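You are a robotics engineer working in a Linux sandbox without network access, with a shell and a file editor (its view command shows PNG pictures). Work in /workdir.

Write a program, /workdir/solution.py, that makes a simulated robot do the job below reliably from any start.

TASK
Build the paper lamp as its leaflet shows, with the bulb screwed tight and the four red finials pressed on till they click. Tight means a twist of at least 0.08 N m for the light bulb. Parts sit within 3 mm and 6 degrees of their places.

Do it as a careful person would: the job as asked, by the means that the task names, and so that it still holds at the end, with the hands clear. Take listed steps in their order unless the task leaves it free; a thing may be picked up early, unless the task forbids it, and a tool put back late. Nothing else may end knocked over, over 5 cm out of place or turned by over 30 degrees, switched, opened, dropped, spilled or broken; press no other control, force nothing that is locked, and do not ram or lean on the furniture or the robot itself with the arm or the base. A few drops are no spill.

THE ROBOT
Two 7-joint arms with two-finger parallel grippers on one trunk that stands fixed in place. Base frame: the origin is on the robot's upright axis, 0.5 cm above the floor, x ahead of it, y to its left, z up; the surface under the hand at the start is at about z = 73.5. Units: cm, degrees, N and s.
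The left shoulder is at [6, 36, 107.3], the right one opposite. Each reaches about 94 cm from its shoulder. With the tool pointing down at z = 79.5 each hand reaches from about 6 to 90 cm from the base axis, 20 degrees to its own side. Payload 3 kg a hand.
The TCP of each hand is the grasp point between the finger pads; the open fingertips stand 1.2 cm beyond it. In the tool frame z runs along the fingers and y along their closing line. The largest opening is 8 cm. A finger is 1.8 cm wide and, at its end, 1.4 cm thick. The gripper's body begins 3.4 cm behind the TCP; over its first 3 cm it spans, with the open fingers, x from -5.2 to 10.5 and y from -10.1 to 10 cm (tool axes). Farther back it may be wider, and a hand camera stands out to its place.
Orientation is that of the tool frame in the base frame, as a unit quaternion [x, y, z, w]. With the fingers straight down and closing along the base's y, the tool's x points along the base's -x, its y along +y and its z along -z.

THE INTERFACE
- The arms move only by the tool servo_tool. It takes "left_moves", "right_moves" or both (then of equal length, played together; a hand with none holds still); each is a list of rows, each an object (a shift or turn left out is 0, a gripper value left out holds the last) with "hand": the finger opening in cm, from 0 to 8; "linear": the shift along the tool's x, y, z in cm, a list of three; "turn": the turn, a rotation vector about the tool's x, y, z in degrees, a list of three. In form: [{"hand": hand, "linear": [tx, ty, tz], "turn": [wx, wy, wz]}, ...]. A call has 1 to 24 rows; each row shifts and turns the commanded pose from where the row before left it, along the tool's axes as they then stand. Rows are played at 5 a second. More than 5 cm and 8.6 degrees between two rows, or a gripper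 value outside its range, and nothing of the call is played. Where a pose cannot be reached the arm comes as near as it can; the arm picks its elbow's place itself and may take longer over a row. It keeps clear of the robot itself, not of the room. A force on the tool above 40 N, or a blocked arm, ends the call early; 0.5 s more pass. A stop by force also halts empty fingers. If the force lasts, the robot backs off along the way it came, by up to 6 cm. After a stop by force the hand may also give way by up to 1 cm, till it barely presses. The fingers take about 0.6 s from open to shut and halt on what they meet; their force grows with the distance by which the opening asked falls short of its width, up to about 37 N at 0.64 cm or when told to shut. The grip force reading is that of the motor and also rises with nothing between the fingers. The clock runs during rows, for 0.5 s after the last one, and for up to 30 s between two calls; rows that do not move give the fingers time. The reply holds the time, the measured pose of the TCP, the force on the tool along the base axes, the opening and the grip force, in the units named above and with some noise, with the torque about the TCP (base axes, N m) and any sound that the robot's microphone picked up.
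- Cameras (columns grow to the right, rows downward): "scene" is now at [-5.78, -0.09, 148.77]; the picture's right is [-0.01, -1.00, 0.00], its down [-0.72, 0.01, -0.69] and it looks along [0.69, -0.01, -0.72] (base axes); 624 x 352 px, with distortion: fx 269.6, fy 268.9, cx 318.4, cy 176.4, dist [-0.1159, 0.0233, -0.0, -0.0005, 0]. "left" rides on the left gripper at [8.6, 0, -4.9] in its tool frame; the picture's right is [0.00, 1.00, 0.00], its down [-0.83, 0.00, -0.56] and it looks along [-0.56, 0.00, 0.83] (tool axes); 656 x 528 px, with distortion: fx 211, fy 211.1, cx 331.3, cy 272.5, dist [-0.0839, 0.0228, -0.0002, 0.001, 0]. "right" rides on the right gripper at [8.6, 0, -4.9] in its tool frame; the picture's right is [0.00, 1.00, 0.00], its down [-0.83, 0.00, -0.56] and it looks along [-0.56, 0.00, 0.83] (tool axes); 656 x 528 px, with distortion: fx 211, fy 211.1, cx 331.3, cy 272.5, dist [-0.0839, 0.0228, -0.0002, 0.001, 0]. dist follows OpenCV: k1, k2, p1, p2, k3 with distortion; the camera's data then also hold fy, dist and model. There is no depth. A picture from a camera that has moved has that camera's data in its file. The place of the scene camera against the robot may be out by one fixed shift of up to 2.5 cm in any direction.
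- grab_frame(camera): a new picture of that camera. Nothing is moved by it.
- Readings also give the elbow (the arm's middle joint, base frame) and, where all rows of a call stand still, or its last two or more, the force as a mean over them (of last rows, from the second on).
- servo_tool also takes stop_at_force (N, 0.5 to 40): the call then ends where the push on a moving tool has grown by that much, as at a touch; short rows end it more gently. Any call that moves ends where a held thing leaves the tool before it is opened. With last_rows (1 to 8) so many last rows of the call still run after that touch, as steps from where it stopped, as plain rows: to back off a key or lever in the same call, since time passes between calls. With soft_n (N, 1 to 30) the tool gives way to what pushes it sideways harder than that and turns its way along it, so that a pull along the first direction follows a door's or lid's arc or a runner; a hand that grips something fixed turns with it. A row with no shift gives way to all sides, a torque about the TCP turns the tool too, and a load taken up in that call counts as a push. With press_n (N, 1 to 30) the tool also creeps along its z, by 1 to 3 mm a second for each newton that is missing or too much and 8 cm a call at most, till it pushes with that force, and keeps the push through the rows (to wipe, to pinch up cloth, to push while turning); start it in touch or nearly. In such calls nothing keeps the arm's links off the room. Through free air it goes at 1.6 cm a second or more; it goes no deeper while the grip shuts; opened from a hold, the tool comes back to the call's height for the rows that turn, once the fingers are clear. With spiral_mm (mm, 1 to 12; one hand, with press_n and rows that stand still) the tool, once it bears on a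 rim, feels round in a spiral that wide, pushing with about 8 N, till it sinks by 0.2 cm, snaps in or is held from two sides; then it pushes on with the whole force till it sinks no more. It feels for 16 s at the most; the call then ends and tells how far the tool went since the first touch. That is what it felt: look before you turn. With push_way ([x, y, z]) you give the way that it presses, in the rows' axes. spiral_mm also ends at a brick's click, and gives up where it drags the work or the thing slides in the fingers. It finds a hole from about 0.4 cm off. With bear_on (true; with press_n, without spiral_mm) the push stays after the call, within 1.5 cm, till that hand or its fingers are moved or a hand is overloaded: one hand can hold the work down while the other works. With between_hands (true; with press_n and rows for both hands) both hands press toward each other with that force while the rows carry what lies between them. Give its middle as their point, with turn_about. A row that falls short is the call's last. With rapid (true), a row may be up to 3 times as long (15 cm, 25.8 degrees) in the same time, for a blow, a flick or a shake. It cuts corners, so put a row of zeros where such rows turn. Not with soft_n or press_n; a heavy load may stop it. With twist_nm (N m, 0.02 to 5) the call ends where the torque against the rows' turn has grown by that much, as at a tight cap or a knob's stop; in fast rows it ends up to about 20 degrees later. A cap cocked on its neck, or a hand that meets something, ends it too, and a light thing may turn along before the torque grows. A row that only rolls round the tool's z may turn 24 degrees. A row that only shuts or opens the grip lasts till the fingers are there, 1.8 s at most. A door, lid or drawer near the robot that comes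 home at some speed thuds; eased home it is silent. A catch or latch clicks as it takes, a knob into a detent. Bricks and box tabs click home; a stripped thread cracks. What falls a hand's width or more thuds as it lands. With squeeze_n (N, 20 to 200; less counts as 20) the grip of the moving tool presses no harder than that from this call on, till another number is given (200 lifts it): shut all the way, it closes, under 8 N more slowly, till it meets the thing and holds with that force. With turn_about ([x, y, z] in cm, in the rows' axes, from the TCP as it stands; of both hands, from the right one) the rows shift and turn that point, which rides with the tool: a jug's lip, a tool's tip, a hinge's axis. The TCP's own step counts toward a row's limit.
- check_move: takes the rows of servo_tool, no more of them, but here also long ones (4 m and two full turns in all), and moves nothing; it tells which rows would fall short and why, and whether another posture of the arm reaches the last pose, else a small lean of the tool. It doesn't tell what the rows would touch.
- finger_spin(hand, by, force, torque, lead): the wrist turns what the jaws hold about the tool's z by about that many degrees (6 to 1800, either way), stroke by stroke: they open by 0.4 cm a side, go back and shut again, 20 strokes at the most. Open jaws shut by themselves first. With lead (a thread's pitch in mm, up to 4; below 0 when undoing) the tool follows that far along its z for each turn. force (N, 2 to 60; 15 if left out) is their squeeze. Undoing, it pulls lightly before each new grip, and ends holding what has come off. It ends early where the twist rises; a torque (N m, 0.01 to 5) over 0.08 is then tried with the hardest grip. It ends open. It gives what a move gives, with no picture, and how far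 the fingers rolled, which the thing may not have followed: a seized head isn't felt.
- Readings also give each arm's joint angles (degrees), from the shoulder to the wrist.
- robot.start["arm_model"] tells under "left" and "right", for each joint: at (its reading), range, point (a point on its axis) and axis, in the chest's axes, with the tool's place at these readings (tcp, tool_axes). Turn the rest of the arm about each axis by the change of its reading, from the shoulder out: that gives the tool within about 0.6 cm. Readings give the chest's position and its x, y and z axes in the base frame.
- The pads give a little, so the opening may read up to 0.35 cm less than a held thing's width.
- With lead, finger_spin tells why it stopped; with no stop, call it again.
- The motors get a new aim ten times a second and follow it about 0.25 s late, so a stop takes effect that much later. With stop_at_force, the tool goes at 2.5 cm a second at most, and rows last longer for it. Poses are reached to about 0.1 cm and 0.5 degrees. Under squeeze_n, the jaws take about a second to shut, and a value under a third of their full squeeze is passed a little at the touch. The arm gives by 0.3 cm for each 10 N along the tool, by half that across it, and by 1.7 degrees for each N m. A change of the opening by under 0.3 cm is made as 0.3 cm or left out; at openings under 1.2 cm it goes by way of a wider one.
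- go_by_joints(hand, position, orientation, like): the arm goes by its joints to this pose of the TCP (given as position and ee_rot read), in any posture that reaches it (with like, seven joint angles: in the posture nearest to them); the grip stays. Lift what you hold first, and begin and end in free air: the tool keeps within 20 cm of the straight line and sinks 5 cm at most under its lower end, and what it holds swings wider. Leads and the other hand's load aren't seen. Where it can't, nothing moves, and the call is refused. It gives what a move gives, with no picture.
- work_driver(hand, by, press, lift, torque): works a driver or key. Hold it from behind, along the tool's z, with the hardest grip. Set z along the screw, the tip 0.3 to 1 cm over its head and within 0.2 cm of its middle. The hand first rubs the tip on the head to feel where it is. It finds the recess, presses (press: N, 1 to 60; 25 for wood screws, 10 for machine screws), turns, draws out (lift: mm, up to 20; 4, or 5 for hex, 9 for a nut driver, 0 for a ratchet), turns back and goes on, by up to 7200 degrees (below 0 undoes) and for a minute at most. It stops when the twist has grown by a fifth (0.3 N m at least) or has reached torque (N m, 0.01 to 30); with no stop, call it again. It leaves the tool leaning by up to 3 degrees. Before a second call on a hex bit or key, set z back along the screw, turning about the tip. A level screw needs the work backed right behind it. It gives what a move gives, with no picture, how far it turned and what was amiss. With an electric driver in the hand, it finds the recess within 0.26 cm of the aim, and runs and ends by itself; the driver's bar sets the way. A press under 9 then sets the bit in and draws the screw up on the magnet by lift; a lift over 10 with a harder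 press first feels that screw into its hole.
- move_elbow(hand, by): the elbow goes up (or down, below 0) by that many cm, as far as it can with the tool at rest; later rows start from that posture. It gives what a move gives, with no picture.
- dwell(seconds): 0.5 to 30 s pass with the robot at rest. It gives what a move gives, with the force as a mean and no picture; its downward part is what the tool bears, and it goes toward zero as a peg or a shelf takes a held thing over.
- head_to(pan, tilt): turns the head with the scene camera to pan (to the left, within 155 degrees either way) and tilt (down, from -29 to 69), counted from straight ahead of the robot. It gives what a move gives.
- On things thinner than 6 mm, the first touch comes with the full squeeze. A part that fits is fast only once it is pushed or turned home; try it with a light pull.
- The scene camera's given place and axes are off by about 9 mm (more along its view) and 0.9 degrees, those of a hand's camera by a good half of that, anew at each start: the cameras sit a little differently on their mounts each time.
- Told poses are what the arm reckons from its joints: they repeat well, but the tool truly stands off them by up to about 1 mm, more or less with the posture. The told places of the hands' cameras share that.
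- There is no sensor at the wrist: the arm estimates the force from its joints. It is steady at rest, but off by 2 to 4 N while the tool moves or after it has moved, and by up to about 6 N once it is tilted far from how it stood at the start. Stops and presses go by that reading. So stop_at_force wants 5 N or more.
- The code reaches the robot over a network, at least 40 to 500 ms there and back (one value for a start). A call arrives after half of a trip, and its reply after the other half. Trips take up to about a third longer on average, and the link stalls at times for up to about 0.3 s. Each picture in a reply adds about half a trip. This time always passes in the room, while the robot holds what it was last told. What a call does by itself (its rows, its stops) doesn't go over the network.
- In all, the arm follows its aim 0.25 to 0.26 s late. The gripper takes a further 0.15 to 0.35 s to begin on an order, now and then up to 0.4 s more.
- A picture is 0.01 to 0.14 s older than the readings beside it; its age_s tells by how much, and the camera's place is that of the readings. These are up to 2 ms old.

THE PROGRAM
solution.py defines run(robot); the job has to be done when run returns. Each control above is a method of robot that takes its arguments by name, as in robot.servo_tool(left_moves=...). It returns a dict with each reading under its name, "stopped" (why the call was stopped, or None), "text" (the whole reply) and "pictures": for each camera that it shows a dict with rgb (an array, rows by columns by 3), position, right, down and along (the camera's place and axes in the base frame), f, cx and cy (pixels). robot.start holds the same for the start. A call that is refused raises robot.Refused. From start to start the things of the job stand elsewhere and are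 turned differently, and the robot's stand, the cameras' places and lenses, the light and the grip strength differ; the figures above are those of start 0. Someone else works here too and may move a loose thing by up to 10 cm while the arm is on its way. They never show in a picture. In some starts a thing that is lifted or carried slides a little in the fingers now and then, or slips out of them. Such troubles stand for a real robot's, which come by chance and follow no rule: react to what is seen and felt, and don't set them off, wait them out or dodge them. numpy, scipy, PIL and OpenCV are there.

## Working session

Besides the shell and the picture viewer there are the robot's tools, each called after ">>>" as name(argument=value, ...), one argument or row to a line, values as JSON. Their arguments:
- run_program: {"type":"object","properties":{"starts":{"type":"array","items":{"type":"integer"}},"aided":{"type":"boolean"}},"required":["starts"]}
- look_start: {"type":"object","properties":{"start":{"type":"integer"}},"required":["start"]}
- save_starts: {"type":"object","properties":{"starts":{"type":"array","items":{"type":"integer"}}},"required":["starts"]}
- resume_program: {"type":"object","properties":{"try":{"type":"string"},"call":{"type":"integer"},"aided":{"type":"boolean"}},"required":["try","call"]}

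Start 0 reads:
clock: 0.0
left_position: [49.23, 24.67, 103.17]
left_ee_rot: [0.0, 1.0, 0.0, 0.0]
left_contact_force: [0.0, 0.0, 0.0]
left_wrist_torque: [0.0, 0.0, 0.0]
left_grip_width: 7.99
left_grip_force: 0.1
left_joint angles: [6.8, -14.7, 7.7, 140.8, 2.4, 53.8, 12.8]
left_elbow: [5.81, 34.9, 139.88]
right_position: [66.13, -20.05, 101.05]
right_ee_rot: [0.0, 1.0, 0.0, 0.0]
right_contact_force: [0.0, 0.0, 0.0]
right_wrist_torque: [0.0, 0.0, 0.0]
right_grip_width: 7.99
right_grip_force: 0.1
right_joint angles: [10.7, 15.9, 4.5, 106.6, -1.5, 57.5, 15.8]
right_elbow: [22.2, -32.29, 135.4]
chest position: [-0.0, 0.0, 107.3]
chest axes: [[1.0, 0.0003, 0.0], [-0.0003, 1.0, 0.0], [0.0, 0.0, 1.0]]
head pan, tilt: [-0.5, 46.4]
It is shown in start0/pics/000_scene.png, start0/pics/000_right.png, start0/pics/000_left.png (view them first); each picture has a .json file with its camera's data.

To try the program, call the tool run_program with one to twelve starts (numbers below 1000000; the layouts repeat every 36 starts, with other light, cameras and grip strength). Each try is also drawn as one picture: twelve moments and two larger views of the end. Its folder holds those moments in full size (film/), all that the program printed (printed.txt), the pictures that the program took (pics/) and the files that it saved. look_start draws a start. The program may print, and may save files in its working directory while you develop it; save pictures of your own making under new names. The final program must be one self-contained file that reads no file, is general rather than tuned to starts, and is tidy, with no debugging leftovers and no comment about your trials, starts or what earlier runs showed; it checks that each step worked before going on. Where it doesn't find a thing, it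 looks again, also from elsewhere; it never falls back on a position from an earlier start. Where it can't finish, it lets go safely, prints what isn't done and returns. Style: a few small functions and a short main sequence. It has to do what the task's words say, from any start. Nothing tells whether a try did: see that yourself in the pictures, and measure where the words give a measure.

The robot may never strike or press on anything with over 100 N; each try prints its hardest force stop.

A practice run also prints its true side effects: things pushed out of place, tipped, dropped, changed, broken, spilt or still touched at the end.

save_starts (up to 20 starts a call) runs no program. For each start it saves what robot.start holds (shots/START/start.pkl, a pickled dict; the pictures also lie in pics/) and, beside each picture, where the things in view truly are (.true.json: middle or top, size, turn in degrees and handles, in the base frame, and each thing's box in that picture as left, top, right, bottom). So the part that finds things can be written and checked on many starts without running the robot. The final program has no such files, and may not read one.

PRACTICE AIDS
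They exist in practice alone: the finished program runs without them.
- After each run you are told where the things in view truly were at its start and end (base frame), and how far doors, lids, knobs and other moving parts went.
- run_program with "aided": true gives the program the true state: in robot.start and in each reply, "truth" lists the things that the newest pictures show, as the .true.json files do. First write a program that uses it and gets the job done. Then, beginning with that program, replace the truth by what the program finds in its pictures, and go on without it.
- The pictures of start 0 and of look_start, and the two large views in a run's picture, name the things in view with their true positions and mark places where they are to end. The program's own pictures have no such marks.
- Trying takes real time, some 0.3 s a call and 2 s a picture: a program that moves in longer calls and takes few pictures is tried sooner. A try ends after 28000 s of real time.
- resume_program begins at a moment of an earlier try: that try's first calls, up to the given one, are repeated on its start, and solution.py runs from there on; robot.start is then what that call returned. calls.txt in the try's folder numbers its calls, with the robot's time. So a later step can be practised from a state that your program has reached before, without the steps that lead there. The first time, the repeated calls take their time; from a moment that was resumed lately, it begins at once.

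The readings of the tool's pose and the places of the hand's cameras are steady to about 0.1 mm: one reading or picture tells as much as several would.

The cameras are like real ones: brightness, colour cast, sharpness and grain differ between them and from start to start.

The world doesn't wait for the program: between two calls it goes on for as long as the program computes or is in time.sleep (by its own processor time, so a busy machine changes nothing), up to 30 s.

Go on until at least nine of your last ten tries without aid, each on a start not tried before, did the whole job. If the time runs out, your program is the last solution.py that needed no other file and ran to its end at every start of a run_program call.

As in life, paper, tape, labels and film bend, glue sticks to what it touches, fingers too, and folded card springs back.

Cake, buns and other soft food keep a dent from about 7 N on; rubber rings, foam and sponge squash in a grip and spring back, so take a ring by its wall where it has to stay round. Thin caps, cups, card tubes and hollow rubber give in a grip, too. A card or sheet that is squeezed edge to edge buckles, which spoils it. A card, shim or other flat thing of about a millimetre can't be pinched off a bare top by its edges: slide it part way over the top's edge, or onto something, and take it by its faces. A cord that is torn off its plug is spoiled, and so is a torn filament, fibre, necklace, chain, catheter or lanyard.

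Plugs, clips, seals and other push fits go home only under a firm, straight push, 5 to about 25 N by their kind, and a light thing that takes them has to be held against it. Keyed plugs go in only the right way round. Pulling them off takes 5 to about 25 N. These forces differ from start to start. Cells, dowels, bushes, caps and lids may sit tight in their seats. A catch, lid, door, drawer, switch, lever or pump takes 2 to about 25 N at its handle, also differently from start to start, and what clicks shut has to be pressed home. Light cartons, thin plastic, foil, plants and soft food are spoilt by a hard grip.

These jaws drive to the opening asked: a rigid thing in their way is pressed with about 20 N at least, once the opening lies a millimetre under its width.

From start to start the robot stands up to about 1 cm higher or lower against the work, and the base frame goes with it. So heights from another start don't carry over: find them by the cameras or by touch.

```bash
cd /workdir && ls -laR . | head -50 && cat start0/pics/*.json; nproc; python3 -c "import cv2, scipy, numpy; print(cv2.__version__, scipy.__version__, numpy.__version__)"
```

```text
.:
total 16
drwxr-xr-x  4 agent agent 4096 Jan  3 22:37 .
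drwxr-xr-x 22 root  root  4096 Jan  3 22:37 ..
drwxr-xr-x  2 agent agent 4096 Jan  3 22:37 pics
drwxr-xr-x  3 agent agent 4096 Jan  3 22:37 start0

./pics:
total 8
drwxr-xr-x 2 agent agent 4096 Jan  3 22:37 .
drwxr-xr-x 4 agent agent 4096 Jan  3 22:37 ..

./start0:
total 12
drwxr-xr-x 3 agent agent 4096 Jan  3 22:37 .
drwxr-xr-x 4 agent agent 4096 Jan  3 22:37 ..
drwxr-xr-x 2 agent agent 4096 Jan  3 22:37 pics

./start0/pics:
total 1144
drwxr-xr-x 2 agent agent   4096 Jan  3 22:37 .
drwxr-xr-x 3 agent agent   4096 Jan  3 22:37 ..
-rw-r--r-- 1 agent agent    271 Jan  1  1970 000_left.json
-rw-r--r-- 1 agent agent 413476 Jan  1  1970 000_left.png
-rw-r--r-- 1 agent agent    271 Jan  1  1970 000_right.json
-rw-r--r-- 1 agent agent 396410 Jan  1  1970 000_right.png
-rw-r--r-- 1 agent agent    270 Jan  1  1970 000_scene.json
-rw-r--r-- 1 agent agent 338864 Jan  1  1970 000_scene.png
{"position": [40.54, 24.6, 108.02], "right": [0.0001, 1.0, -0.0004], "down": [0.8263, 0.0002, 0.5633], "along": [0.5633, -0.0004, -0.8263], "f": 211.0, "cx": 331.3, "cy": 272.5, "fy": 211.1, "dist": [-0.0839, 0.0228, -0.0002, 0.001, 0], "model": "radial", "age_s": 0.025}{"position": [57.51, -20.03, 106.05], "right": [-0.0, 1.0, -0.0007], "down": [0.8261, 0.0003, 0.5636], "along": [0.5636, -0.0006, -0.8261], "f": 211.0, "cx": 331.3, "cy": 272.5, "fy": 211.1, "dist": [-0.0839, 0.0228, -0.0002, 0.001, 0], "model": "radial", "age_s": 0.038}{"position": [-5.78, -0.09, 148.77], "right": [-0.008, -1.0, 0.0], "down": [-0.7246, 0.0058, -0.6892], "along": [0.6892, -0.0055, -0.7246], "f": 269.6, "cx": 318.4, "cy": 176.4, "fy": 268.9, "dist": [-0.1159, 0.0233, -0.0, -0.0005, 0], "model": "radial", "age_s": 0.033}2
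4.12.0 1.16.1 2.3.5
```

View /workdir/start0/pics/000_scene.png

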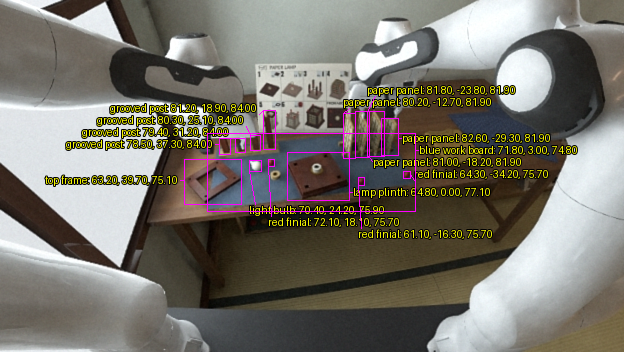

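View /workdir/start0/pics/000_right.png

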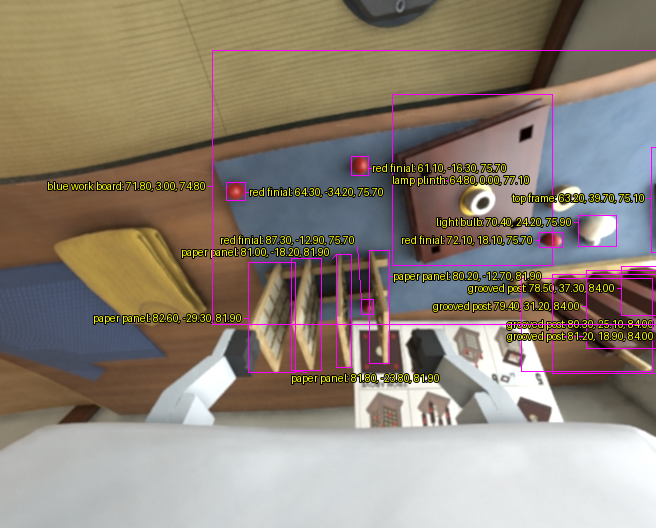

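View /workdir/start0/pics/000_left.png

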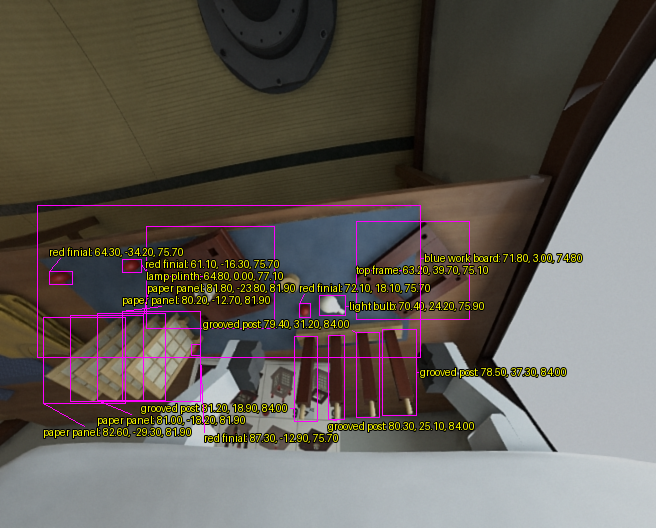

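>>> save_starts(
  starts=[0,1,2,3,4,5,6,7,8,9,10,11,12,13,14,15,16,17],
)

```text
shots/0: start.pkl, pics/000_scene.true.json, pics/000_right.true.json, pics/000_left.true.json
shots/1: start.pkl, pics/000_scene.true.json, pics/000_right.true.json, pics/000_left.true.json
shots/2: start.pkl, pics/000_scene.true.json, pics/000_right.true.json, pics/000_left.true.json
shots/3: start.pkl, pics/000_scene.true.json, pics/000_right.true.json, pics/000_left.true.json
shots/4: start.pkl, pics/000_scene.true.json, pics/000_right.true.json, pics/000_left.true.json
shots/5: start.pkl, pics/000_scene.true.json, pics/000_right.true.json, pics/000_left.true.json
shots/6: start.pkl, pics/000_scene.true.json, pics/000_right.true.json, pics/000_left.true.json
shots/7: start.pkl, pics/000_scene.true.json, pics/000_right.true.json, pics/000_left.true.json
shots/8: start.pkl, pics/000_scene.true.json, pics/000_right.true.json, pics/000_left.true.json
shots/9: start.pkl, pics/000_scene.true.json, pics/000_right.true.json, pics/000_left.true.json
shots/10: start.pkl, pics/000_scene.true.json, pics/000_right.true.json, pics/000_left.true.json
shots/11: start.pkl, pics/000_scene.true.json, pics/000_right.true.json, pics/000_left.true.json
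shots/12: start.pkl, pics/000_scene.true.json, pics/000_right.true.json, pics/000_left.true.json
shots/13: start.pkl, pics/000_scene.true.json, pics/000_right.true.json, pics/000_left.true.json
shots/14: start.pkl, pics/000_scene.true.json, pics/000_right.true.json, pics/000_left.true.json
shots/15: start.pkl, pics/000_scene.true.json, pics/000_right.true.json, pics/000_left.true.json
shots/16: start.pkl, pics/000_scene.true.json, pics/000_right.true.json, pics/000_left.true.json
shots/17: start.pkl, pics/000_scene.true.json, pics/000_right.true.json, pics/000_left.true.json
```

>>> save_starts(
  starts=[18,19,20,21,22,23,24,25,26,27,28,29,30,31,32,33,34,35],
)

```text
shots/18: start.pkl, pics/000_scene.true.json, pics/000_right.true.json, pics/000_left.true.json
shots/19: start.pkl, pics/000_scene.true.json, pics/000_right.true.json, pics/000_left.true.json
shots/20: start.pkl, pics/000_scene.true.json, pics/000_right.true.json, pics/000_left.true.json
shots/21: start.pkl, pics/000_scene.true.json, pics/000_right.true.json, pics/000_left.true.json
shots/22: start.pkl, pics/000_scene.true.json, pics/000_right.true.json, pics/000_left.true.json
shots/23: start.pkl, pics/000_scene.true.json, pics/000_right.true.json, pics/000_left.true.json
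shots/24: start.pkl, pics/000_scene.true.json, pics/000_right.true.json, pics/000_left.true.json
shots/25: start.pkl, pics/000_scene.true.json, pics/000_right.true.json, pics/000_left.true.json
shots/26: start.pkl, pics/000_scene.true.json, pics/000_right.true.json, pics/000_left.true.json
shots/27: start.pkl, pics/000_scene.true.json, pics/000_right.true.json, pics/000_left.true.json
shots/28: start.pkl, pics/000_scene.true.json, pics/000_right.true.json, pics/000_left.true.json
shots/29: start.pkl, pics/000_scene.true.json, pics/000_right.true.json, pics/000_left.true.json
shots/30: start.pkl, pics/000_scene.true.json, pics/000_right.true.json, pics/000_left.true.json
shots/31: start.pkl, pics/000_scene.true.json, pics/000_right.true.json, pics/000_left.true.json
shots/32: start.pkl, pics/000_scene.true.json, pics/000_right.true.json, pics/000_left.true.json
shots/33: start.pkl, pics/000_scene.true.json, pics/000_right.true.json, pics/000_left.true.json
shots/34: start.pkl, pics/000_scene.true.json, pics/000_right.true.json, pics/000_left.true.json
shots/35: start.pkl, pics/000_scene.true.json, pics/000_right.true.json, pics/000_left.true.json
```

```bash
cd /workdir && ls shots/0 shots/0/pics; python3 -c "
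import json,pickle
for c in ['scene','right','left']:
    d=json.load(open(f'shots/0/pics/000_{c}.true.json'))
    print(c)
    if isinstance(d,dict):
        for k,v in d.items():
            if isinstance(v,list):
                for x in v: print(k,x)
            else: print(k,v)
    else:
        for x in d: print(x)
s=pickle.load(open('shots/0/start.pkl','rb'))
for k,v in s.items():
    if k!='pictures': print(k,v)
print({k:v for k,v in s['pictures']['left'].items() if k!='rgb'})
"
```

```text
shots/0:
pics
start.pkl

shots/0/pics:
000_left.json
000_left.png
000_left.true.json
000_right.json
000_right.png
000_right.true.json
000_scene.json
000_scene.png
000_scene.true.json
scene
time_s 0.0
things {'name': 'lamp plinth', 'centre': [64.8, 0.0, 77.1], 'size': [18.0, 18.0, 5.3], 'yaw': -159.0, 'tilt': 0, 'foot_top_z': [74.4, 79.7], 'box': [287, 152, 349, 200]}
things {'name': 'grooved post', 'centre': [78.5, 37.3, 84.0], 'size': [2.4, 2.4, 18.9], 'yaw': -82.0, 'tilt': 0, 'foot_top_z': [74.5, 93.4], 'box': [219, 138, 230, 154]}
things {'name': 'grooved post', 'centre': [79.4, 31.2, 84.0], 'size': [2.4, 2.4, 18.9], 'yaw': 8.0, 'tilt': 0, 'foot_top_z': [74.5, 93.4], 'box': [235, 138, 245, 152]}
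things {'name': 'grooved post', 'centre': [80.3, 25.1, 84.0], 'size': [2.4, 2.4, 18.9], 'yaw': 8.0, 'tilt': 0, 'foot_top_z': [74.5, 93.4], 'box': [250, 135, 260, 150]}
things {'name': 'grooved post', 'centre': [81.2, 18.9, 84.0], 'size': [2.4, 2.4, 18.9], 'yaw': -82.0, 'tilt': 0, 'foot_top_z': [74.5, 93.4], 'box': [263, 110, 275, 149]}
things {'name': 'paper panel', 'centre': [80.2, -12.7, 81.9], 'size': [10.9, 0.6, 14.9], 'yaw': -172.0, 'tilt': 2, 'foot_top_z': [74.4, 89.3], 'box': [343, 113, 355, 158]}
things {'name': 'paper panel', 'centre': [81.0, -18.2, 81.9], 'size': [10.9, 0.6, 14.9], 'yaw': -172.0, 'tilt': 2, 'foot_top_z': [74.4, 89.3], 'box': [355, 111, 369, 157]}
things {'name': 'paper panel', 'centre': [81.8, -23.8, 81.9], 'size': [10.9, 0.6, 14.9], 'yaw': -172.0, 'tilt': 2, 'foot_top_z': [74.4, 89.3], 'box': [367, 111, 384, 156]}
things {'name': 'paper panel', 'centre': [82.6, -29.3, 81.9], 'size': [10.9, 0.6, 14.9], 'yaw': -172.0, 'tilt': 2, 'foot_top_z': [74.4, 89.3], 'box': [381, 118, 398, 155]}
things {'name': 'top frame', 'centre': [63.2, 39.7, 75.1], 'size': [15.6, 15.6, 1.4], 'yaw': -44.0, 'tilt': 0, 'foot_top_z': [74.4, 75.8], 'box': [184, 159, 241, 204]}
things {'name': 'light bulb', 'centre': [70.4, 24.2, 75.9], 'size': [3.7, 3.7, 6.6], 'yaw': 82.0, 'tilt': 77, 'foot_top_z': [73.0, 78.8], 'box': [249, 160, 261, 171]}
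things {'name': 'red finial', 'centre': [72.1, 18.1, 75.7], 'size': [2.2, 2.2, 2.5], 'yaw': 120.0, 'tilt': 0, 'foot_top_z': [74.4, 76.9], 'box': [268, 159, 274, 166]}
things {'name': 'red finial', 'centre': [61.1, -16.3, 75.7], 'size': [2.2, 2.2, 2.5], 'yaw': -156.0, 'tilt': 0, 'foot_top_z': [74.4, 76.9], 'box': [358, 177, 364, 185]}
things {'name': 'red finial', 'centre': [64.3, -34.2, 75.7], 'size': [2.2, 2.2, 2.5], 'yaw': 90.0, 'tilt': 0, 'foot_top_z': [74.4, 76.9], 'box': [403, 171, 410, 178]}
things {'name': 'red finial', 'centre': [87.3, -12.9, 75.7], 'size': [2.2, 2.2, 2.5], 'yaw': -81.0, 'tilt': 0, 'foot_top_z': [74.4, 76.9]}
things {'name': 'blue work board', 'centre': [71.8, 3.0, 74.8], 'size': [76.0, 34.0, 2.5], 'yaw': -82.0, 'tilt': 0, 'foot_top_z': [73.5, 76.0], 'box': [207, 133, 415, 211]}
right
time_s 0.0
things {'name': 'lamp plinth', 'centre': [64.8, 0.0, 77.1], 'size': [18.0, 18.0, 5.3], 'yaw': -159.0, 'tilt': 0, 'foot_top_z': [74.4, 79.7], 'box': [392, 94, 552, 265]}
things {'name': 'grooved post', 'centre': [78.5, 37.3, 84.0], 'size': [2.4, 2.4, 18.9], 'yaw': -82.0, 'tilt': 0, 'foot_top_z': [74.5, 93.4], 'box': [621, 266, 721, 315]}
things {'name': 'grooved post', 'centre': [79.4, 31.2, 84.0], 'size': [2.4, 2.4, 18.9], 'yaw': 8.0, 'tilt': 0, 'foot_top_z': [74.5, 93.4], 'box': [586, 270, 724, 348]}
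things {'name': 'grooved post', 'centre': [80.3, 25.1, 84.0], 'size': [2.4, 2.4, 18.9], 'yaw': 8.0, 'tilt': 0, 'foot_top_z': [74.5, 93.4], 'box': [552, 274, 727, 373]}
things {'name': 'grooved post', 'centre': [81.2, 18.9, 84.0], 'size': [2.4, 2.4, 18.9], 'yaw': -82.0, 'tilt': 0, 'foot_top_z': [74.5, 93.4], 'box': [521, 278, 652, 371]}
things {'name': 'paper panel', 'centre': [80.2, -12.7, 81.9], 'size': [10.9, 0.6, 14.9], 'yaw': -172.0, 'tilt': 2, 'foot_top_z': [74.4, 89.3], 'box': [369, 250, 389, 363]}
things {'name': 'paper panel', 'centre': [81.0, -18.2, 81.9], 'size': [10.9, 0.6, 14.9], 'yaw': -172.0, 'tilt': 2, 'foot_top_z': [74.4, 89.3], 'box': [336, 254, 351, 367]}
things {'name': 'paper panel', 'centre': [81.8, -23.8, 81.9], 'size': [10.9, 0.6, 14.9], 'yaw': -172.0, 'tilt': 2, 'foot_top_z': [74.4, 89.3], 'box': [291, 258, 321, 370]}
things {'name': 'paper panel', 'centre': [82.6, -29.3, 81.9], 'size': [10.9, 0.6, 14.9], 'yaw': -172.0, 'tilt': 2, 'foot_top_z': [74.4, 89.3], 'box': [248, 262, 295, 372]}
things {'name': 'top frame', 'centre': [63.2, 39.7, 75.1], 'size': [15.6, 15.6, 1.4], 'yaw': -44.0, 'tilt': 0, 'foot_top_z': [74.4, 75.8], 'box': [651, 147, 731, 252]}
things {'name': 'light bulb', 'centre': [70.4, 24.2, 75.9], 'size': [3.7, 3.7, 6.6], 'yaw': 82.0, 'tilt': 77, 'foot_top_z': [73.0, 78.8], 'box': [578, 215, 616, 246]}
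things {'name': 'red finial', 'centre': [72.1, 18.1, 75.7], 'size': [2.2, 2.2, 2.5], 'yaw': 120.0, 'tilt': 0, 'foot_top_z': [74.4, 76.9], 'box': [539, 232, 562, 247]}
things {'name': 'red finial', 'centre': [61.1, -16.3, 75.7], 'size': [2.2, 2.2, 2.5], 'yaw': -156.0, 'tilt': 0, 'foot_top_z': [74.4, 76.9], 'box': [351, 156, 368, 175]}
things {'name': 'red finial', 'centre': [64.3, -34.2, 75.7], 'size': [2.2, 2.2, 2.5], 'yaw': 90.0, 'tilt': 0, 'foot_top_z': [74.4, 76.9], 'box': [226, 182, 245, 200]}
things {'name': 'red finial', 'centre': [87.3, -12.9, 75.7], 'size': [2.2, 2.2, 2.5], 'yaw': -81.0, 'tilt': 0, 'foot_top_z': [74.4, 76.9], 'box': [361, 299, 373, 314]}
things {'name': 'blue work board', 'centre': [71.8, 3.0, 74.8], 'size': [76.0, 34.0, 2.5], 'yaw': -82.0, 'tilt': 0, 'foot_top_z': [73.5, 76.0], 'box': [212, 50, 756, 324]}
left
time_s 0.0
things {'name': 'lamp plinth', 'centre': [64.8, 0.0, 77.1], 'size': [18.0, 18.0, 5.3], 'yaw': -159.0, 'tilt': 0, 'foot_top_z': [74.4, 79.7], 'box': [146, 226, 274, 328]}
things {'name': 'grooved post', 'centre': [78.5, 37.3, 84.0], 'size': [2.4, 2.4, 18.9], 'yaw': -82.0, 'tilt': 0, 'foot_top_z': [74.5, 93.4], 'box': [382, 329, 416, 415]}
things {'name': 'grooved post', 'centre': [79.4, 31.2, 84.0], 'size': [2.4, 2.4, 18.9], 'yaw': 8.0, 'tilt': 0, 'foot_top_z': [74.5, 93.4], 'box': [356, 332, 379, 417]}
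things {'name': 'grooved post', 'centre': [80.3, 25.1, 84.0], 'size': [2.4, 2.4, 18.9], 'yaw': 8.0, 'tilt': 0, 'foot_top_z': [74.5, 93.4], 'box': [328, 335, 344, 419]}
things {'name': 'grooved post', 'centre': [81.2, 18.9, 84.0], 'size': [2.4, 2.4, 18.9], 'yaw': -82.0, 'tilt': 0, 'foot_top_z': [74.5, 93.4], 'box': [294, 336, 317, 421]}
things {'name': 'paper panel', 'centre': [80.2, -12.7, 81.9], 'size': [10.9, 0.6, 14.9], 'yaw': -172.0, 'tilt': 2, 'foot_top_z': [74.4, 89.3], 'box': [122, 311, 200, 401]}
things {'name': 'paper panel', 'centre': [81.0, -18.2, 81.9], 'size': [10.9, 0.6, 14.9], 'yaw': -172.0, 'tilt': 2, 'foot_top_z': [74.4, 89.3], 'box': [97, 313, 165, 400]}
things {'name': 'paper panel', 'centre': [81.8, -23.8, 81.9], 'size': [10.9, 0.6, 14.9], 'yaw': -172.0, 'tilt': 2, 'foot_top_z': [74.4, 89.3], 'box': [70, 315, 143, 401]}
things {'name': 'paper panel', 'centre': [82.6, -29.3, 81.9], 'size': [10.9, 0.6, 14.9], 'yaw': -172.0, 'tilt': 2, 'foot_top_z': [74.4, 89.3], 'box': [43, 317, 125, 403]}
things {'name': 'top frame', 'centre': [63.2, 39.7, 75.1], 'size': [15.6, 15.6, 1.4], 'yaw': -44.0, 'tilt': 0, 'foot_top_z': [74.4, 75.8], 'box': [356, 221, 469, 319]}
things {'name': 'light bulb', 'centre': [70.4, 24.2, 75.9], 'size': [3.7, 3.7, 6.6], 'yaw': 82.0, 'tilt': 77, 'foot_top_z': [73.0, 78.8], 'box': [319, 295, 345, 315]}
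things {'name': 'red finial', 'centre': [72.1, 18.1, 75.7], 'size': [2.2, 2.2, 2.5], 'yaw': 120.0, 'tilt': 0, 'foot_top_z': [74.4, 76.9], 'box': [299, 303, 310, 317]}
things {'name': 'red finial', 'centre': [61.1, -16.3, 75.7], 'size': [2.2, 2.2, 2.5], 'yaw': -156.0, 'tilt': 0, 'foot_top_z': [74.4, 76.9], 'box': [122, 259, 141, 272]}
things {'name': 'red finial', 'centre': [64.3, -34.2, 75.7], 'size': [2.2, 2.2, 2.5], 'yaw': 90.0, 'tilt': 0, 'foot_top_z': [74.4, 76.9], 'box': [49, 271, 72, 284]}
things {'name': 'red finial', 'centre': [87.3, -12.9, 75.7], 'size': [2.2, 2.2, 2.5], 'yaw': -81.0, 'tilt': 0, 'foot_top_z': [74.4, 76.9], 'box': [191, 344, 200, 355]}
things {'name': 'blue work board', 'centre': [71.8, 3.0, 74.8], 'size': [76.0, 34.0, 2.5], 'yaw': -82.0, 'tilt': 0, 'foot_top_z': [73.5, 76.0], 'box': [37, 205, 420, 357]}
stopped None
text clock: 0.0
left_position: [49.23, 24.67, 103.17]
left_ee_rot: [0.0, 1.0, 0.0, 0.0]
left_contact_force: [0.0, 0.0, 0.0]
left_wrist_torque: [0.0, 0.0, 0.0]
left_grip_width: 7.99
left_grip_force: 0.1
left_joint angles: [6.8, -14.7, 7.7, 140.8, 2.4, 53.8, 12.8]
left_elbow: [5.81, 34.9, 139.88]
right_position: [66.13, -20.05, 101.05]
right_ee_rot: [0.0, 1.0, 0.0, 0.0]
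right_contact_force: [0.0, 0.0, 0.0]
right_wrist_torque: [0.0, 0.0, 0.0]
right_grip_width: 7.99
right_grip_force: 0.1
right_joint angles: [10.7, 15.9, 4.5, 106.6, -1.5, 57.5, 15.8]
right_elbow: [22.2, -32.29, 135.4]
chest position: [-0.0, 0.0, 107.3]
chest axes: [[1.0, 0.0003, 0.0], [-0.0003, 1.0, 0.0], [0.0, 0.0, 1.0]]
head pan, tilt: [-0.5, 46.4]
clock 0.0
left_position [49.23, 24.67, 103.17]
left_ee_rot [0.0, 1.0, 0.0, 0.0]
left_contact_force [0.0, 0.0, 0.0]
left_wrist_torque [0.0, 0.0, 0.0]
left_grip_width 7.99
left_grip_force 0.1
left_joint angles [6.8, -14.7, 7.7, 140.8, 2.4, 53.8, 12.8]
left_elbow [5.81, 34.9, 139.88]
right_position [66.13, -20.05, 101.05]
right_ee_rot [0.0, 1.0, 0.0, 0.0]
right_contact_force [0.0, 0.0, 0.0]
right_wrist_torque [0.0, 0.0, 0.0]
right_grip_width 7.99
right_grip_force 0.1
right_joint angles [10.7, 15.9, 4.5, 106.6, -1.5, 57.5, 15.8]
right_elbow [22.2, -32.29, 135.4]
chest position [-0.0, 0.0, 107.3]
chest axes [[1.0, 0.0003, 0.0], [-0.0003, 1.0, 0.0], [0.0, 0.0, 1.0]]
head pan, tilt [-0.5, 46.4]
arm_model {'left': {'at': [6.76, -14.67, 7.74, 140.82, 2.42, 53.75, 12.84], 'range': [[-164.0, 164.0], [-99.0, 99.0], [-164.0, 164.0], [6.0, 174.0], [-164.0, 164.0], [-33.0, 179.0], [-209.0, 119.0]], 'point': [[6.0, 36.0, 0.0], [6.0, 36.0, 0.0], [-1.95, 36.94, 30.57], [5.78, 34.91, 32.64], [40.65, 26.62, 16.58], [40.65, 26.62, 16.58], [49.23, 24.66, 5.88]], 'axis': [[0.0, 0.0, -1.0], [0.1177, 0.9931, 0.0], [0.2515, -0.0298, -0.9674], [0.2461, 0.9687, 0.0341], [-0.7863, 0.1789, 0.5913], [0.2219, 0.9751, 0.0001], [0.0001, -0.0001, 1.0]], 'slides': [False, False, False, False, False, False, False], 'tcp': [49.22, 24.66, -4.12], 'tool_axes': [[-1.0, -0.0003, 0.0001], [-0.0003, 1.0, 0.0001], [-0.0001, 0.0001, -1.0]]}, 'right': {'at': [10.68, 15.95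, 4.52, 106.63, -1.47, 57.47, 15.8], 'range': [[-164.0, 164.0], [-99.0, 99.0], [-164.0, 164.0], [6.0, 174.0], [-164.0, 164.0], [-33.0, 179.0], [-209.0, 119.0]], 'point': [[6.0, -36.0, 0.0], [6.0, -36.0, 0.0], [14.53, -34.39, 30.38], [22.18, -32.29, 28.12], [57.66, -22.45, 14.44], [57.66, -22.45, 14.44], [66.13, -20.05, 3.74]], 'axis': [[0.0, 0.0, 1.0], [-0.1854, 0.9827, 0.0], [0.27, 0.0509, 0.9615], [-0.2592, 0.9656, 0.0216], [0.8113, 0.2299, -0.5376], [-0.2726, 0.9621, 0.0], [0.0002, 0.0001, -1.0]], 'slides': [False, False, False, False, False, False, False], 'tcp': [66.13, -20.05, -6.26], 'tool_axes': [[-1.0, -0.0003, -0.0002], [-0.0003, 1.0, 0.0001], [0.0002, 0.0001, -1.0]]}}
{'position': array([ 40.54,  24.6 , 108.02]), 'right': array([ 1.e-04,  1.e+00, -4.e-04]), 'down': array([8.263e-01, 2.000e-04, 5.633e-01]), 'along': array([ 5.633e-01, -4.000e-04, -8.263e-01]), 'f': 211.0, 'cx': 331.3, 'cy': 272.5, 'fy': 211.1, 'dist': array([-0.0839,  0.0228, -0.0002,  0.001 ,  0.    ]), 'model': 'radial', 'age_s': 0.025}
```

```bash
cd /workdir && mkdir -p dev && cat > dev/truth.py <<'E'
import json
def truth(s):
    out={}
    for c in ['scene','right','left']:
        for t in json.load(open(f'/workdir/shots/{s}/pics/000_{c}.true.json'))['things']:
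            out[(t['name'],tuple(t.get('centre',t.get('top',[]))))]=t
    return list(out.values())
if __name__=='__main__':
    for s in range(36):
        print('---',s)
        T=truth(s)
        names=[]
        for t in T:
            if t['name'] not in names: names.append(t['name'])
        for n in names:
            L=[t for t in T if t['name']==n]
            print('  ',n,L[0]['size'],' '.join(f"({t['centre'][0]},{t['centre'][1]}|{t['yaw']:.0f}/{t['tilt']})" for t in L),L[0]['foot_top_z'])
E
python3 dev/truth.py | head -130
python3 -c "
from PIL import Image
W=Image.new('RGB',(4*480,4*300))
for i in range(16):
    im=Image.open(f'shots/{i}/pics/000_scene.png').crop((152,40,472,240)).resize((480,300),Image.LANCZOS)
    W.paste(im,((i%4)*480,(i//4)*300))
W.save('dev/m.png')
Image.open('shots/0/pics/000_scene.png').crop((230,50,420,210)).resize((1330,1120),Image.LANCZOS).save('dev/z.png')
"
```

```text
--- 0
   lamp plinth [18.0, 18.0, 5.3] (64.8,0.0|-159/0) [74.4, 79.7]
   grooved post [2.4, 2.4, 18.9] (78.5,37.3|-82/0) (79.4,31.2|8/0) (80.3,25.1|8/0) (81.2,18.9|-82/0) [74.5, 93.4]
   paper panel [10.9, 0.6, 14.9] (80.2,-12.7|-172/2) (81.0,-18.2|-172/2) (81.8,-23.8|-172/2) (82.6,-29.3|-172/2) [74.4, 89.3]
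   top frame [15.6, 15.6, 1.4] (63.2,39.7|-44/0) [74.4, 75.8]
   light bulb [3.7, 3.7, 6.6] (70.4,24.2|82/77) [73.0, 78.8]
   red finial [2.2, 2.2, 2.5] (72.1,18.1|120/0) (61.1,-16.3|-156/0) (64.3,-34.2|90/0) (87.3,-12.9|-81/0) [74.4, 76.9]
   blue work board [76.0, 34.0, 2.5] (71.8,3.0|-82/0) [73.5, 76.0]
--- 1
   lamp plinth [18.0, 18.0, 5.3] (69.8,3.6|-90/0) [75.7, 81.0]
   grooved post [2.4, 2.4, 18.9] (77.4,36.5|-90/0) (77.4,30.3|0/0) (77.4,24.1|0/0) (77.3,17.9|-90/0) [75.8, 94.7]
   paper panel [10.9, 0.6, 14.9] (71.7,-13.2|180/2) (71.7,-18.8|180/2) (71.6,-24.4|180/2) (71.6,-30.0|180/2) [75.7, 90.6]
   top frame [15.6, 15.6, 1.4] (56.4,38.4|-104/0) [75.7, 77.1]
   light bulb [3.7, 3.7, 6.6] (54.4,4.8|-100/76) [74.6, 79.8]
   red finial [2.2, 2.2, 2.5] (65.4,-33.1|-62/0) (52.3,-1.1|-148/0) (58.5,-17.1|-54/0) (80.2,-26.4|44/0) [75.7, 78.2]
   blue work board [76.0, 34.0, 2.5] (65.8,3.6|-90/0) [74.8, 77.3]
--- 2
   lamp plinth [18.0, 18.0, 5.3] (60.6,-8.9|-97/0) [73.9, 79.2]
   grooved post [2.4, 2.4, 18.9] (71.9,23.0|-97/0) (71.2,16.9|-7/0) (70.5,10.7|-7/0) (69.8,4.5|-97/0) [74.0, 92.9]
   paper panel [10.9, 0.6, 14.9] (60.7,-25.8|173/2) (60.0,-31.3|173/2) (59.4,-36.9|173/2) (58.7,-42.4|173/2) [73.9, 88.8]
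   top frame [15.6, 15.6, 1.4] (52.9,25.8|-2/0) [73.9, 75.3]
   light bulb [3.7, 3.7, 6.6] (40.4,-8.2|28/77) [72.9, 78.0]
   red finial [2.2, 2.2, 2.5] (42.9,-19.3|94/0) (37.2,-33.2|-43/0) (48.2,-31.9|128/0) (66.9,-38.2|73/0) [73.9, 76.4]
   blue work board [76.0, 34.0, 2.5] (56.7,-8.4|-97/0) [73.0, 75.5]
--- 3
   lamp plinth [18.0, 18.0, 5.3] (70.9,13.0|-82/0) [74.3, 79.6]
   grooved post [2.4, 2.4, 18.9] (73.7,46.7|-82/0) (74.6,40.6|8/0) (75.4,34.5|8/0) (76.3,28.3|-82/0) [74.4, 93.3]
   paper panel [10.9, 0.6, 14.9] (75.3,-3.3|-172/2) (76.1,-8.8|-172/2) (76.9,-14.4|-172/2) (77.7,-19.9|-172/2) [74.3, 89.2]
   top frame [15.6, 15.6, 1.4] (54.6,42.9|55/0) [74.3, 75.7]
   light bulb [3.7, 3.7, 6.6] (55.4,24.6|89/76) [73.2, 78.4]
   red finial [2.2, 2.2, 2.5] (56.9,-27.2|-41/0) (61.7,-26.6|-111/0) (53.2,9.0|51/0) [74.3, 76.8]
   blue work board [76.0, 34.0, 2.5] (67.0,12.4|-82/0) [73.4, 75.9]
--- 4
   lamp plinth [18.0, 18.0, 5.3] (61.1,9.8|-76/0) [75.5, 80.8]
   grooved post [2.4, 2.4, 18.9] (60.5,43.6|-76/0) (62.0,37.6|14/0) (63.4,31.5|14/0) (64.9,25.5|-76/0) [75.6, 94.5]
   paper panel [10.9, 0.6, 14.9] (67.0,-6.0|-166/2) (68.3,-11.5|-166/2) (69.7,-16.9|-166/2) (71.0,-22.4|-166/2) [75.5, 90.4]
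   top frame [15.6, 15.6, 1.4] (47.3,41.8|-175/0) [75.5, 76.9]
   light bulb [3.7, 3.7, 6.6] (42.5,0.0|-171/67) [73.5, 80.1]
   red finial [2.2, 2.2, 2.5] (56.4,-2.7|-101/0) (47.9,-19.3|-84/0) (48.9,2.0|-169/0) (58.3,-11.2|78/0) [75.5, 78.0]
   blue work board [76.0, 34.0, 2.5] (57.2,8.8|-76/0) [74.6, 77.1]
--- 5
   lamp plinth [18.0, 18.0, 5.3] (64.1,4.8|-58/0) [74.6, 79.9]
   grooved post [2.4, 2.4, 18.9] (70.4,39.9|-80/0) (71.4,33.8|10/0) (72.5,27.7|10/0) (73.5,21.6|-80/0) [74.7, 93.6]
   paper panel [10.9, 0.6, 14.9] (73.3,-10.1|-170/2) (74.3,-15.6|-170/2) (75.2,-21.1|-170/2) (76.1,-26.6|-170/2) [74.6, 89.5]
   top frame [15.6, 15.6, 1.4] (50.8,34.6|-170/0) [74.6, 76.0]
   light bulb [3.7, 3.7, 6.6] (62.9,42.3|-60/77) [73.2, 79.0]
   red finial [2.2, 2.2, 2.5] (59.9,-18.8|-141/0) (63.7,-14.5|85/0) (56.2,-25.8|-149/0) (67.6,-31.4|1/0) [74.6, 77.1]
   blue work board [76.0, 34.0, 2.5] (64.6,5.4|-80/0) [73.7, 76.2]
--- 6
   lamp plinth [18.0, 18.0, 5.3] (67.2,-4.8|-17/0) [75.1, 80.4]
   grooved post [2.4, 2.4, 18.9] (83.7,26.4|-90/0) (83.7,20.2|0/0) (83.7,14.0|0/0) (83.7,7.8|-90/0) [75.2, 94.1]
   paper panel [10.9, 0.6, 14.9] (78.1,-23.4|180/2) (78.1,-29.0|180/2) (78.1,-34.6|180/2) (78.1,-40.2|180/2) [75.1, 90.0]
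   top frame [15.6, 15.6, 1.4] (67.7,20.9|-90/0) [75.1, 76.5]
   light bulb [3.7, 3.7, 6.6] (68.2,-19.5|-11/77) [73.7, 79.5]
   red finial [2.2, 2.2, 2.5] (57.1,-41.0|56/0) (70.4,-46.5|-40/0) (77.3,-46.7|-97/0) (57.9,-33.4|-119/0) [75.1, 77.6]
   blue work board [76.0, 34.0, 2.5] (72.2,-6.6|-90/0) [74.2, 76.7]
--- 7
   lamp plinth [18.0, 18.0, 5.3] (67.7,4.1|96/0) [75.8, 81.1]
   grooved post [2.4, 2.4, 18.9] (70.5,40.0|-81/0) (71.5,33.9|9/0) (72.5,27.7|9/0) (73.5,21.6|-81/0) [75.9, 94.8]
   paper panel [10.9, 0.6, 14.9] (73.1,-10.0|-171/2) (74.0,-15.6|-171/2) (74.9,-21.1|-171/2) (75.8,-26.6|-171/2) [75.8, 90.7]
   top frame [15.6, 15.6, 1.4] (55.6,39.1|42/0) [75.8, 77.2]
   light bulb [3.7, 3.7, 6.6] (53.1,-5.5|7/77) [74.4, 80.2]
   red finial [2.2, 2.2, 2.5] (54.3,-16.2|138/0) (68.0,-29.6|-161/0) (53.2,-26.7|9/0) (63.1,-18.1|74/0) [75.8, 78.3]
   blue work board [76.0, 34.0, 2.5] (64.5,5.6|-81/0) [74.9, 77.4]
--- 8
   lamp plinth [18.0, 18.0, 5.3] (63.4,-15.4|-104/0) [75.0, 80.3]
   grooved post [2.4, 2.4, 18.9] (78.5,14.9|-104/0) (77.1,8.9|-14/0) (75.6,2.9|-14/0) (74.1,-3.2|-104/0) [75.1, 94.0]
   paper panel [10.9, 0.6, 14.9] (61.4,-32.1|166/2) (60.1,-37.6|166/2) (58.8,-43.0|166/2) (57.4,-48.5|166/2) [75.0, 89.9]
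   top frame [15.6, 15.6, 1.4] (58.1,20.9|140/0) [75.0, 76.4]
   light bulb [3.7, 3.7, 6.6] (86.6,7.5|61/76) [72.4, 78.8]
   red finial [2.2, 2.2, 2.5] (43.6,-10.8|-74/0) (47.9,-18.6|129/0) (67.6,-39.3|-132/0) (34.7,-47.0|-55/0) [75.0, 77.5]
   blue work board [76.0, 34.0, 2.5] (59.6,-14.4|-104/0) [74.1, 76.6]
--- 9
   lamp plinth [18.0, 18.0, 5.3] (75.6,0.5|-84/0) [75.2, 80.5]
   grooved post [2.4, 2.4, 18.9] (79.6,34.2|-84/0) (80.2,28.0|6/0) (80.9,21.8|6/0) (81.6,15.7|-84/0) [75.3, 94.2]
   paper panel [10.9, 0.6, 14.9] (79.4,-15.9|-174/2) (80.0,-21.5|-174/2) (80.6,-27.0|-174/2) (81.2,-32.6|-174/2) [75.2, 90.1]
   top frame [15.6, 15.6, 1.4] (67.1,34.7|-81/0) [75.2, 76.6]
   light bulb [3.7, 3.7, 6.6] (61.5,-11.2|-145/76) [74.1, 79.3]
   red finial [2.2, 2.2, 2.5] (57.2,-5.1|84/0) (75.9,-35.6|127/0) (65.8,-38.4|-121/0) (70.3,-10.5|21/0) [75.2, 77.7]
   blue work board [76.0, 34.0, 2.5] (71.7,0.1|-84/0) [74.3, 76.8]
--- 10
   lamp plinth [18.0, 18.0, 5.3] (65.4,1.9|-94/0) [75.8, 81.1]
   grooved post [2.4, 2.4, 18.9] (75.1,34.4|-94/0) (74.7,28.2|-4/0) (74.3,22.0|-4/0) (73.9,15.8|-94/0) [75.9, 94.8]
   paper panel [10.9, 0.6, 14.9] (66.3,-14.9|176/2) (65.9,-20.5|176/2) (65.6,-26.1|176/2) (65.2,-31.7|176/2) [75.8, 90.7]
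   top frame [15.6, 15.6, 1.4] (54.2,33.3|12/0) [75.8, 77.2]
   light bulb [3.7, 3.7, 6.6] (49.6,-6.4|163/77) [74.4, 80.2]
   red finial [2.2, 2.2, 2.5] (46.6,7.1|32/0) (60.2,-8.2|90/0) (54.3,-28.8|-25/0) (49.5,-37.0|101/0) [75.8, 78.3]
   blue work board [76.0, 34.0, 2.5] (61.5,2.2|-94/0) [74.9, 77.4]
--- 11
   lamp plinth [18.0, 18.0, 5.3] (64.3,-3.6|88/0) [74.5, 79.8]
   grooved post [2.4, 2.4, 18.9] (75.3,26.7|-91/0) (75.2,20.5|-1/0) (75.1,14.3|-1/0) (75.0,8.1|-91/0) [74.6, 93.5]
   paper panel [10.9, 0.6, 14.9] (68.9,-22.4|179/2) (68.8,-28.0|179/2) (68.7,-33.6|179/2) (68.6,-39.2|179/2) [74.5, 89.4]
   top frame [15.6, 15.6, 1.4] (58.1,31.2|74/0) [74.5, 75.9]
   light bulb [3.7, 3.7, 6.6] (46.2,6.1|103/67) [72.5, 79.0]
   red finial [2.2, 2.2, 2.5] (46.5,-16.9|-130/0) (48.0,-4.4|56/0) [74.5, 77.0]
   blue work board [76.0, 34.0, 2.5] (63.2,-6.0|-91/0) [73.6, 76.1]
   paper lamp leaflet [42.0, 19.3, 26.5] (94.7,-12.7|-101/0) [73.6, 100.1]
--- 12
   lamp plinth [18.0, 18.0, 5.3] (72.7,-6.2|-93/0) [75.8, 81.1]
   grooved post [2.4, 2.4, 18.9] (82.0,26.3|-93/0) (81.7,20.1|-3/0) (81.4,14.0|-3/0) (81.0,7.8|-93/0) [75.9, 94.8]
   paper panel [10.9, 0.6, 14.9] (73.8,-23.0|177/2) (73.5,-28.6|177/2) (73.2,-34.2|177/2) (72.9,-39.8|177/2) [75.8, 90.7]
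   top frame [15.6, 15.6, 1.4] (62.3,26.6|-58/0) [75.8, 77.2]
   light bulb [3.7, 3.7, 6.6] (88.2,25.2|64/63) [73.7, 80.3]
   red finial [2.2, 2.2, 2.5] (77.1,-16.7|-104/0) (53.7,-15.7|-10/0) (54.4,-3.7|-83/0) (59.8,-42.3|37/0) [75.8, 78.3]
   blue work board [76.0, 34.0, 2.5] (68.7,-6.0|-93/0) [74.9, 77.4]
--- 13
   lamp plinth [18.0, 18.0, 5.3] (63.5,-4.6|-87/0) [75.5, 80.8]
   grooved post [2.4, 2.4, 18.9] (69.2,28.8|-87/0) (69.5,22.6|3/0) (69.9,16.4|3/0) (70.2,10.2|-87/0) [75.6, 94.5]
   paper panel [10.9, 0.6, 14.9] (66.5,-21.2|-177/2) (66.8,-26.8|-177/2) (67.1,-32.4|-177/2) (67.4,-38.0|-177/2) [75.5, 90.4]
   top frame [15.6, 15.6, 1.4] (54.5,30.1|-57/0) [75.5, 76.9]
   light bulb [3.7, 3.7, 6.6] (49.6,-22.4|-29/76) [74.4, 79.6]
   red finial [2.2, 2.2, 2.5] (43.7,2.5|-59/0) (56.8,-25.9|52/0) (45.2,-37.7|163/0) (48.6,-32.7|-10/0) [75.5, 78.0]
   blue work board [76.0, 34.0, 2.5] (59.5,-4.8|-87/0) [74.6, 77.1]
--- 14
   lamp plinth [18.0, 18.0, 5.3] (69.5,9.6|-74/0) [74.4, 79.7]
   grooved post [2.4, 2.4, 18.9] (71.3,42.2|-81/0) (72.3,36.1|9/0) (73.3,29.9|9/0) (74.3,23.8|-81/0) [74.5, 93.4]
   paper panel [10.9, 0.6, 14.9] (74.0,-7.8|-171/2) (74.9,-13.4|-171/2) (75.8,-18.9|-171/2) (76.7,-24.4|-171/2) [74.4, 89.3]
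   top frame [15.6, 15.6, 1.4] (51.1,36.8|135/0) [74.4, 75.8]
   light bulb [3.7, 3.7, 6.6] (57.3,-11.7|-73/76) [73.3, 78.5]
   red finial [2.2, 2.2, 2.5] (80.0,-3.8|-93/0) (52.7,17.1|-100/0) (64.7,-20.0|74/0) (77.1,-25.6|0/0) [74.4, 76.9]
   blue work board [76.0, 34.0, 2.5] (65.3,7.7|-81/0) [73.5, 76.0]
--- 15
   lamp plinth [18.0, 18.0, 5.3] (69.1,-0.8|-89/0) [75.6, 80.9]
   grooved post [2.4, 2.4, 18.9] (76.0,32.3|-89/0) (76.1,26.1|1/0) (76.2,19.9|1/0) (76.3,13.7|-89/0) [75.7, 94.6]
   paper panel [10.9, 0.6, 14.9] (71.4,-17.5|-179/2) (71.5,-23.1|-179/2) (71.6,-28.7|-179/2) (71.7,-34.3|-179/2) [75.6, 90.5]
   top frame [15.6, 15.6, 1.4] (60.1,31.0|-174/0) [75.6, 77.0]
   light bulb [3.7, 3.7, 6.6] (51.2,-3.1|-124/77) [74.2, 79.9]
   red finial [2.2, 2.2, 2.5] (49.6,-12.3|-78/0) (60.9,-26.3|-141/0) (58.3,-11.6|-142/0) (61.9,-30.9|-18/0) [75.6, 78.1]
   blue work board [76.0, 34.0, 2.5] (65.1,-0.9|-89/0) [74.7, 77.2]
--- 16
```

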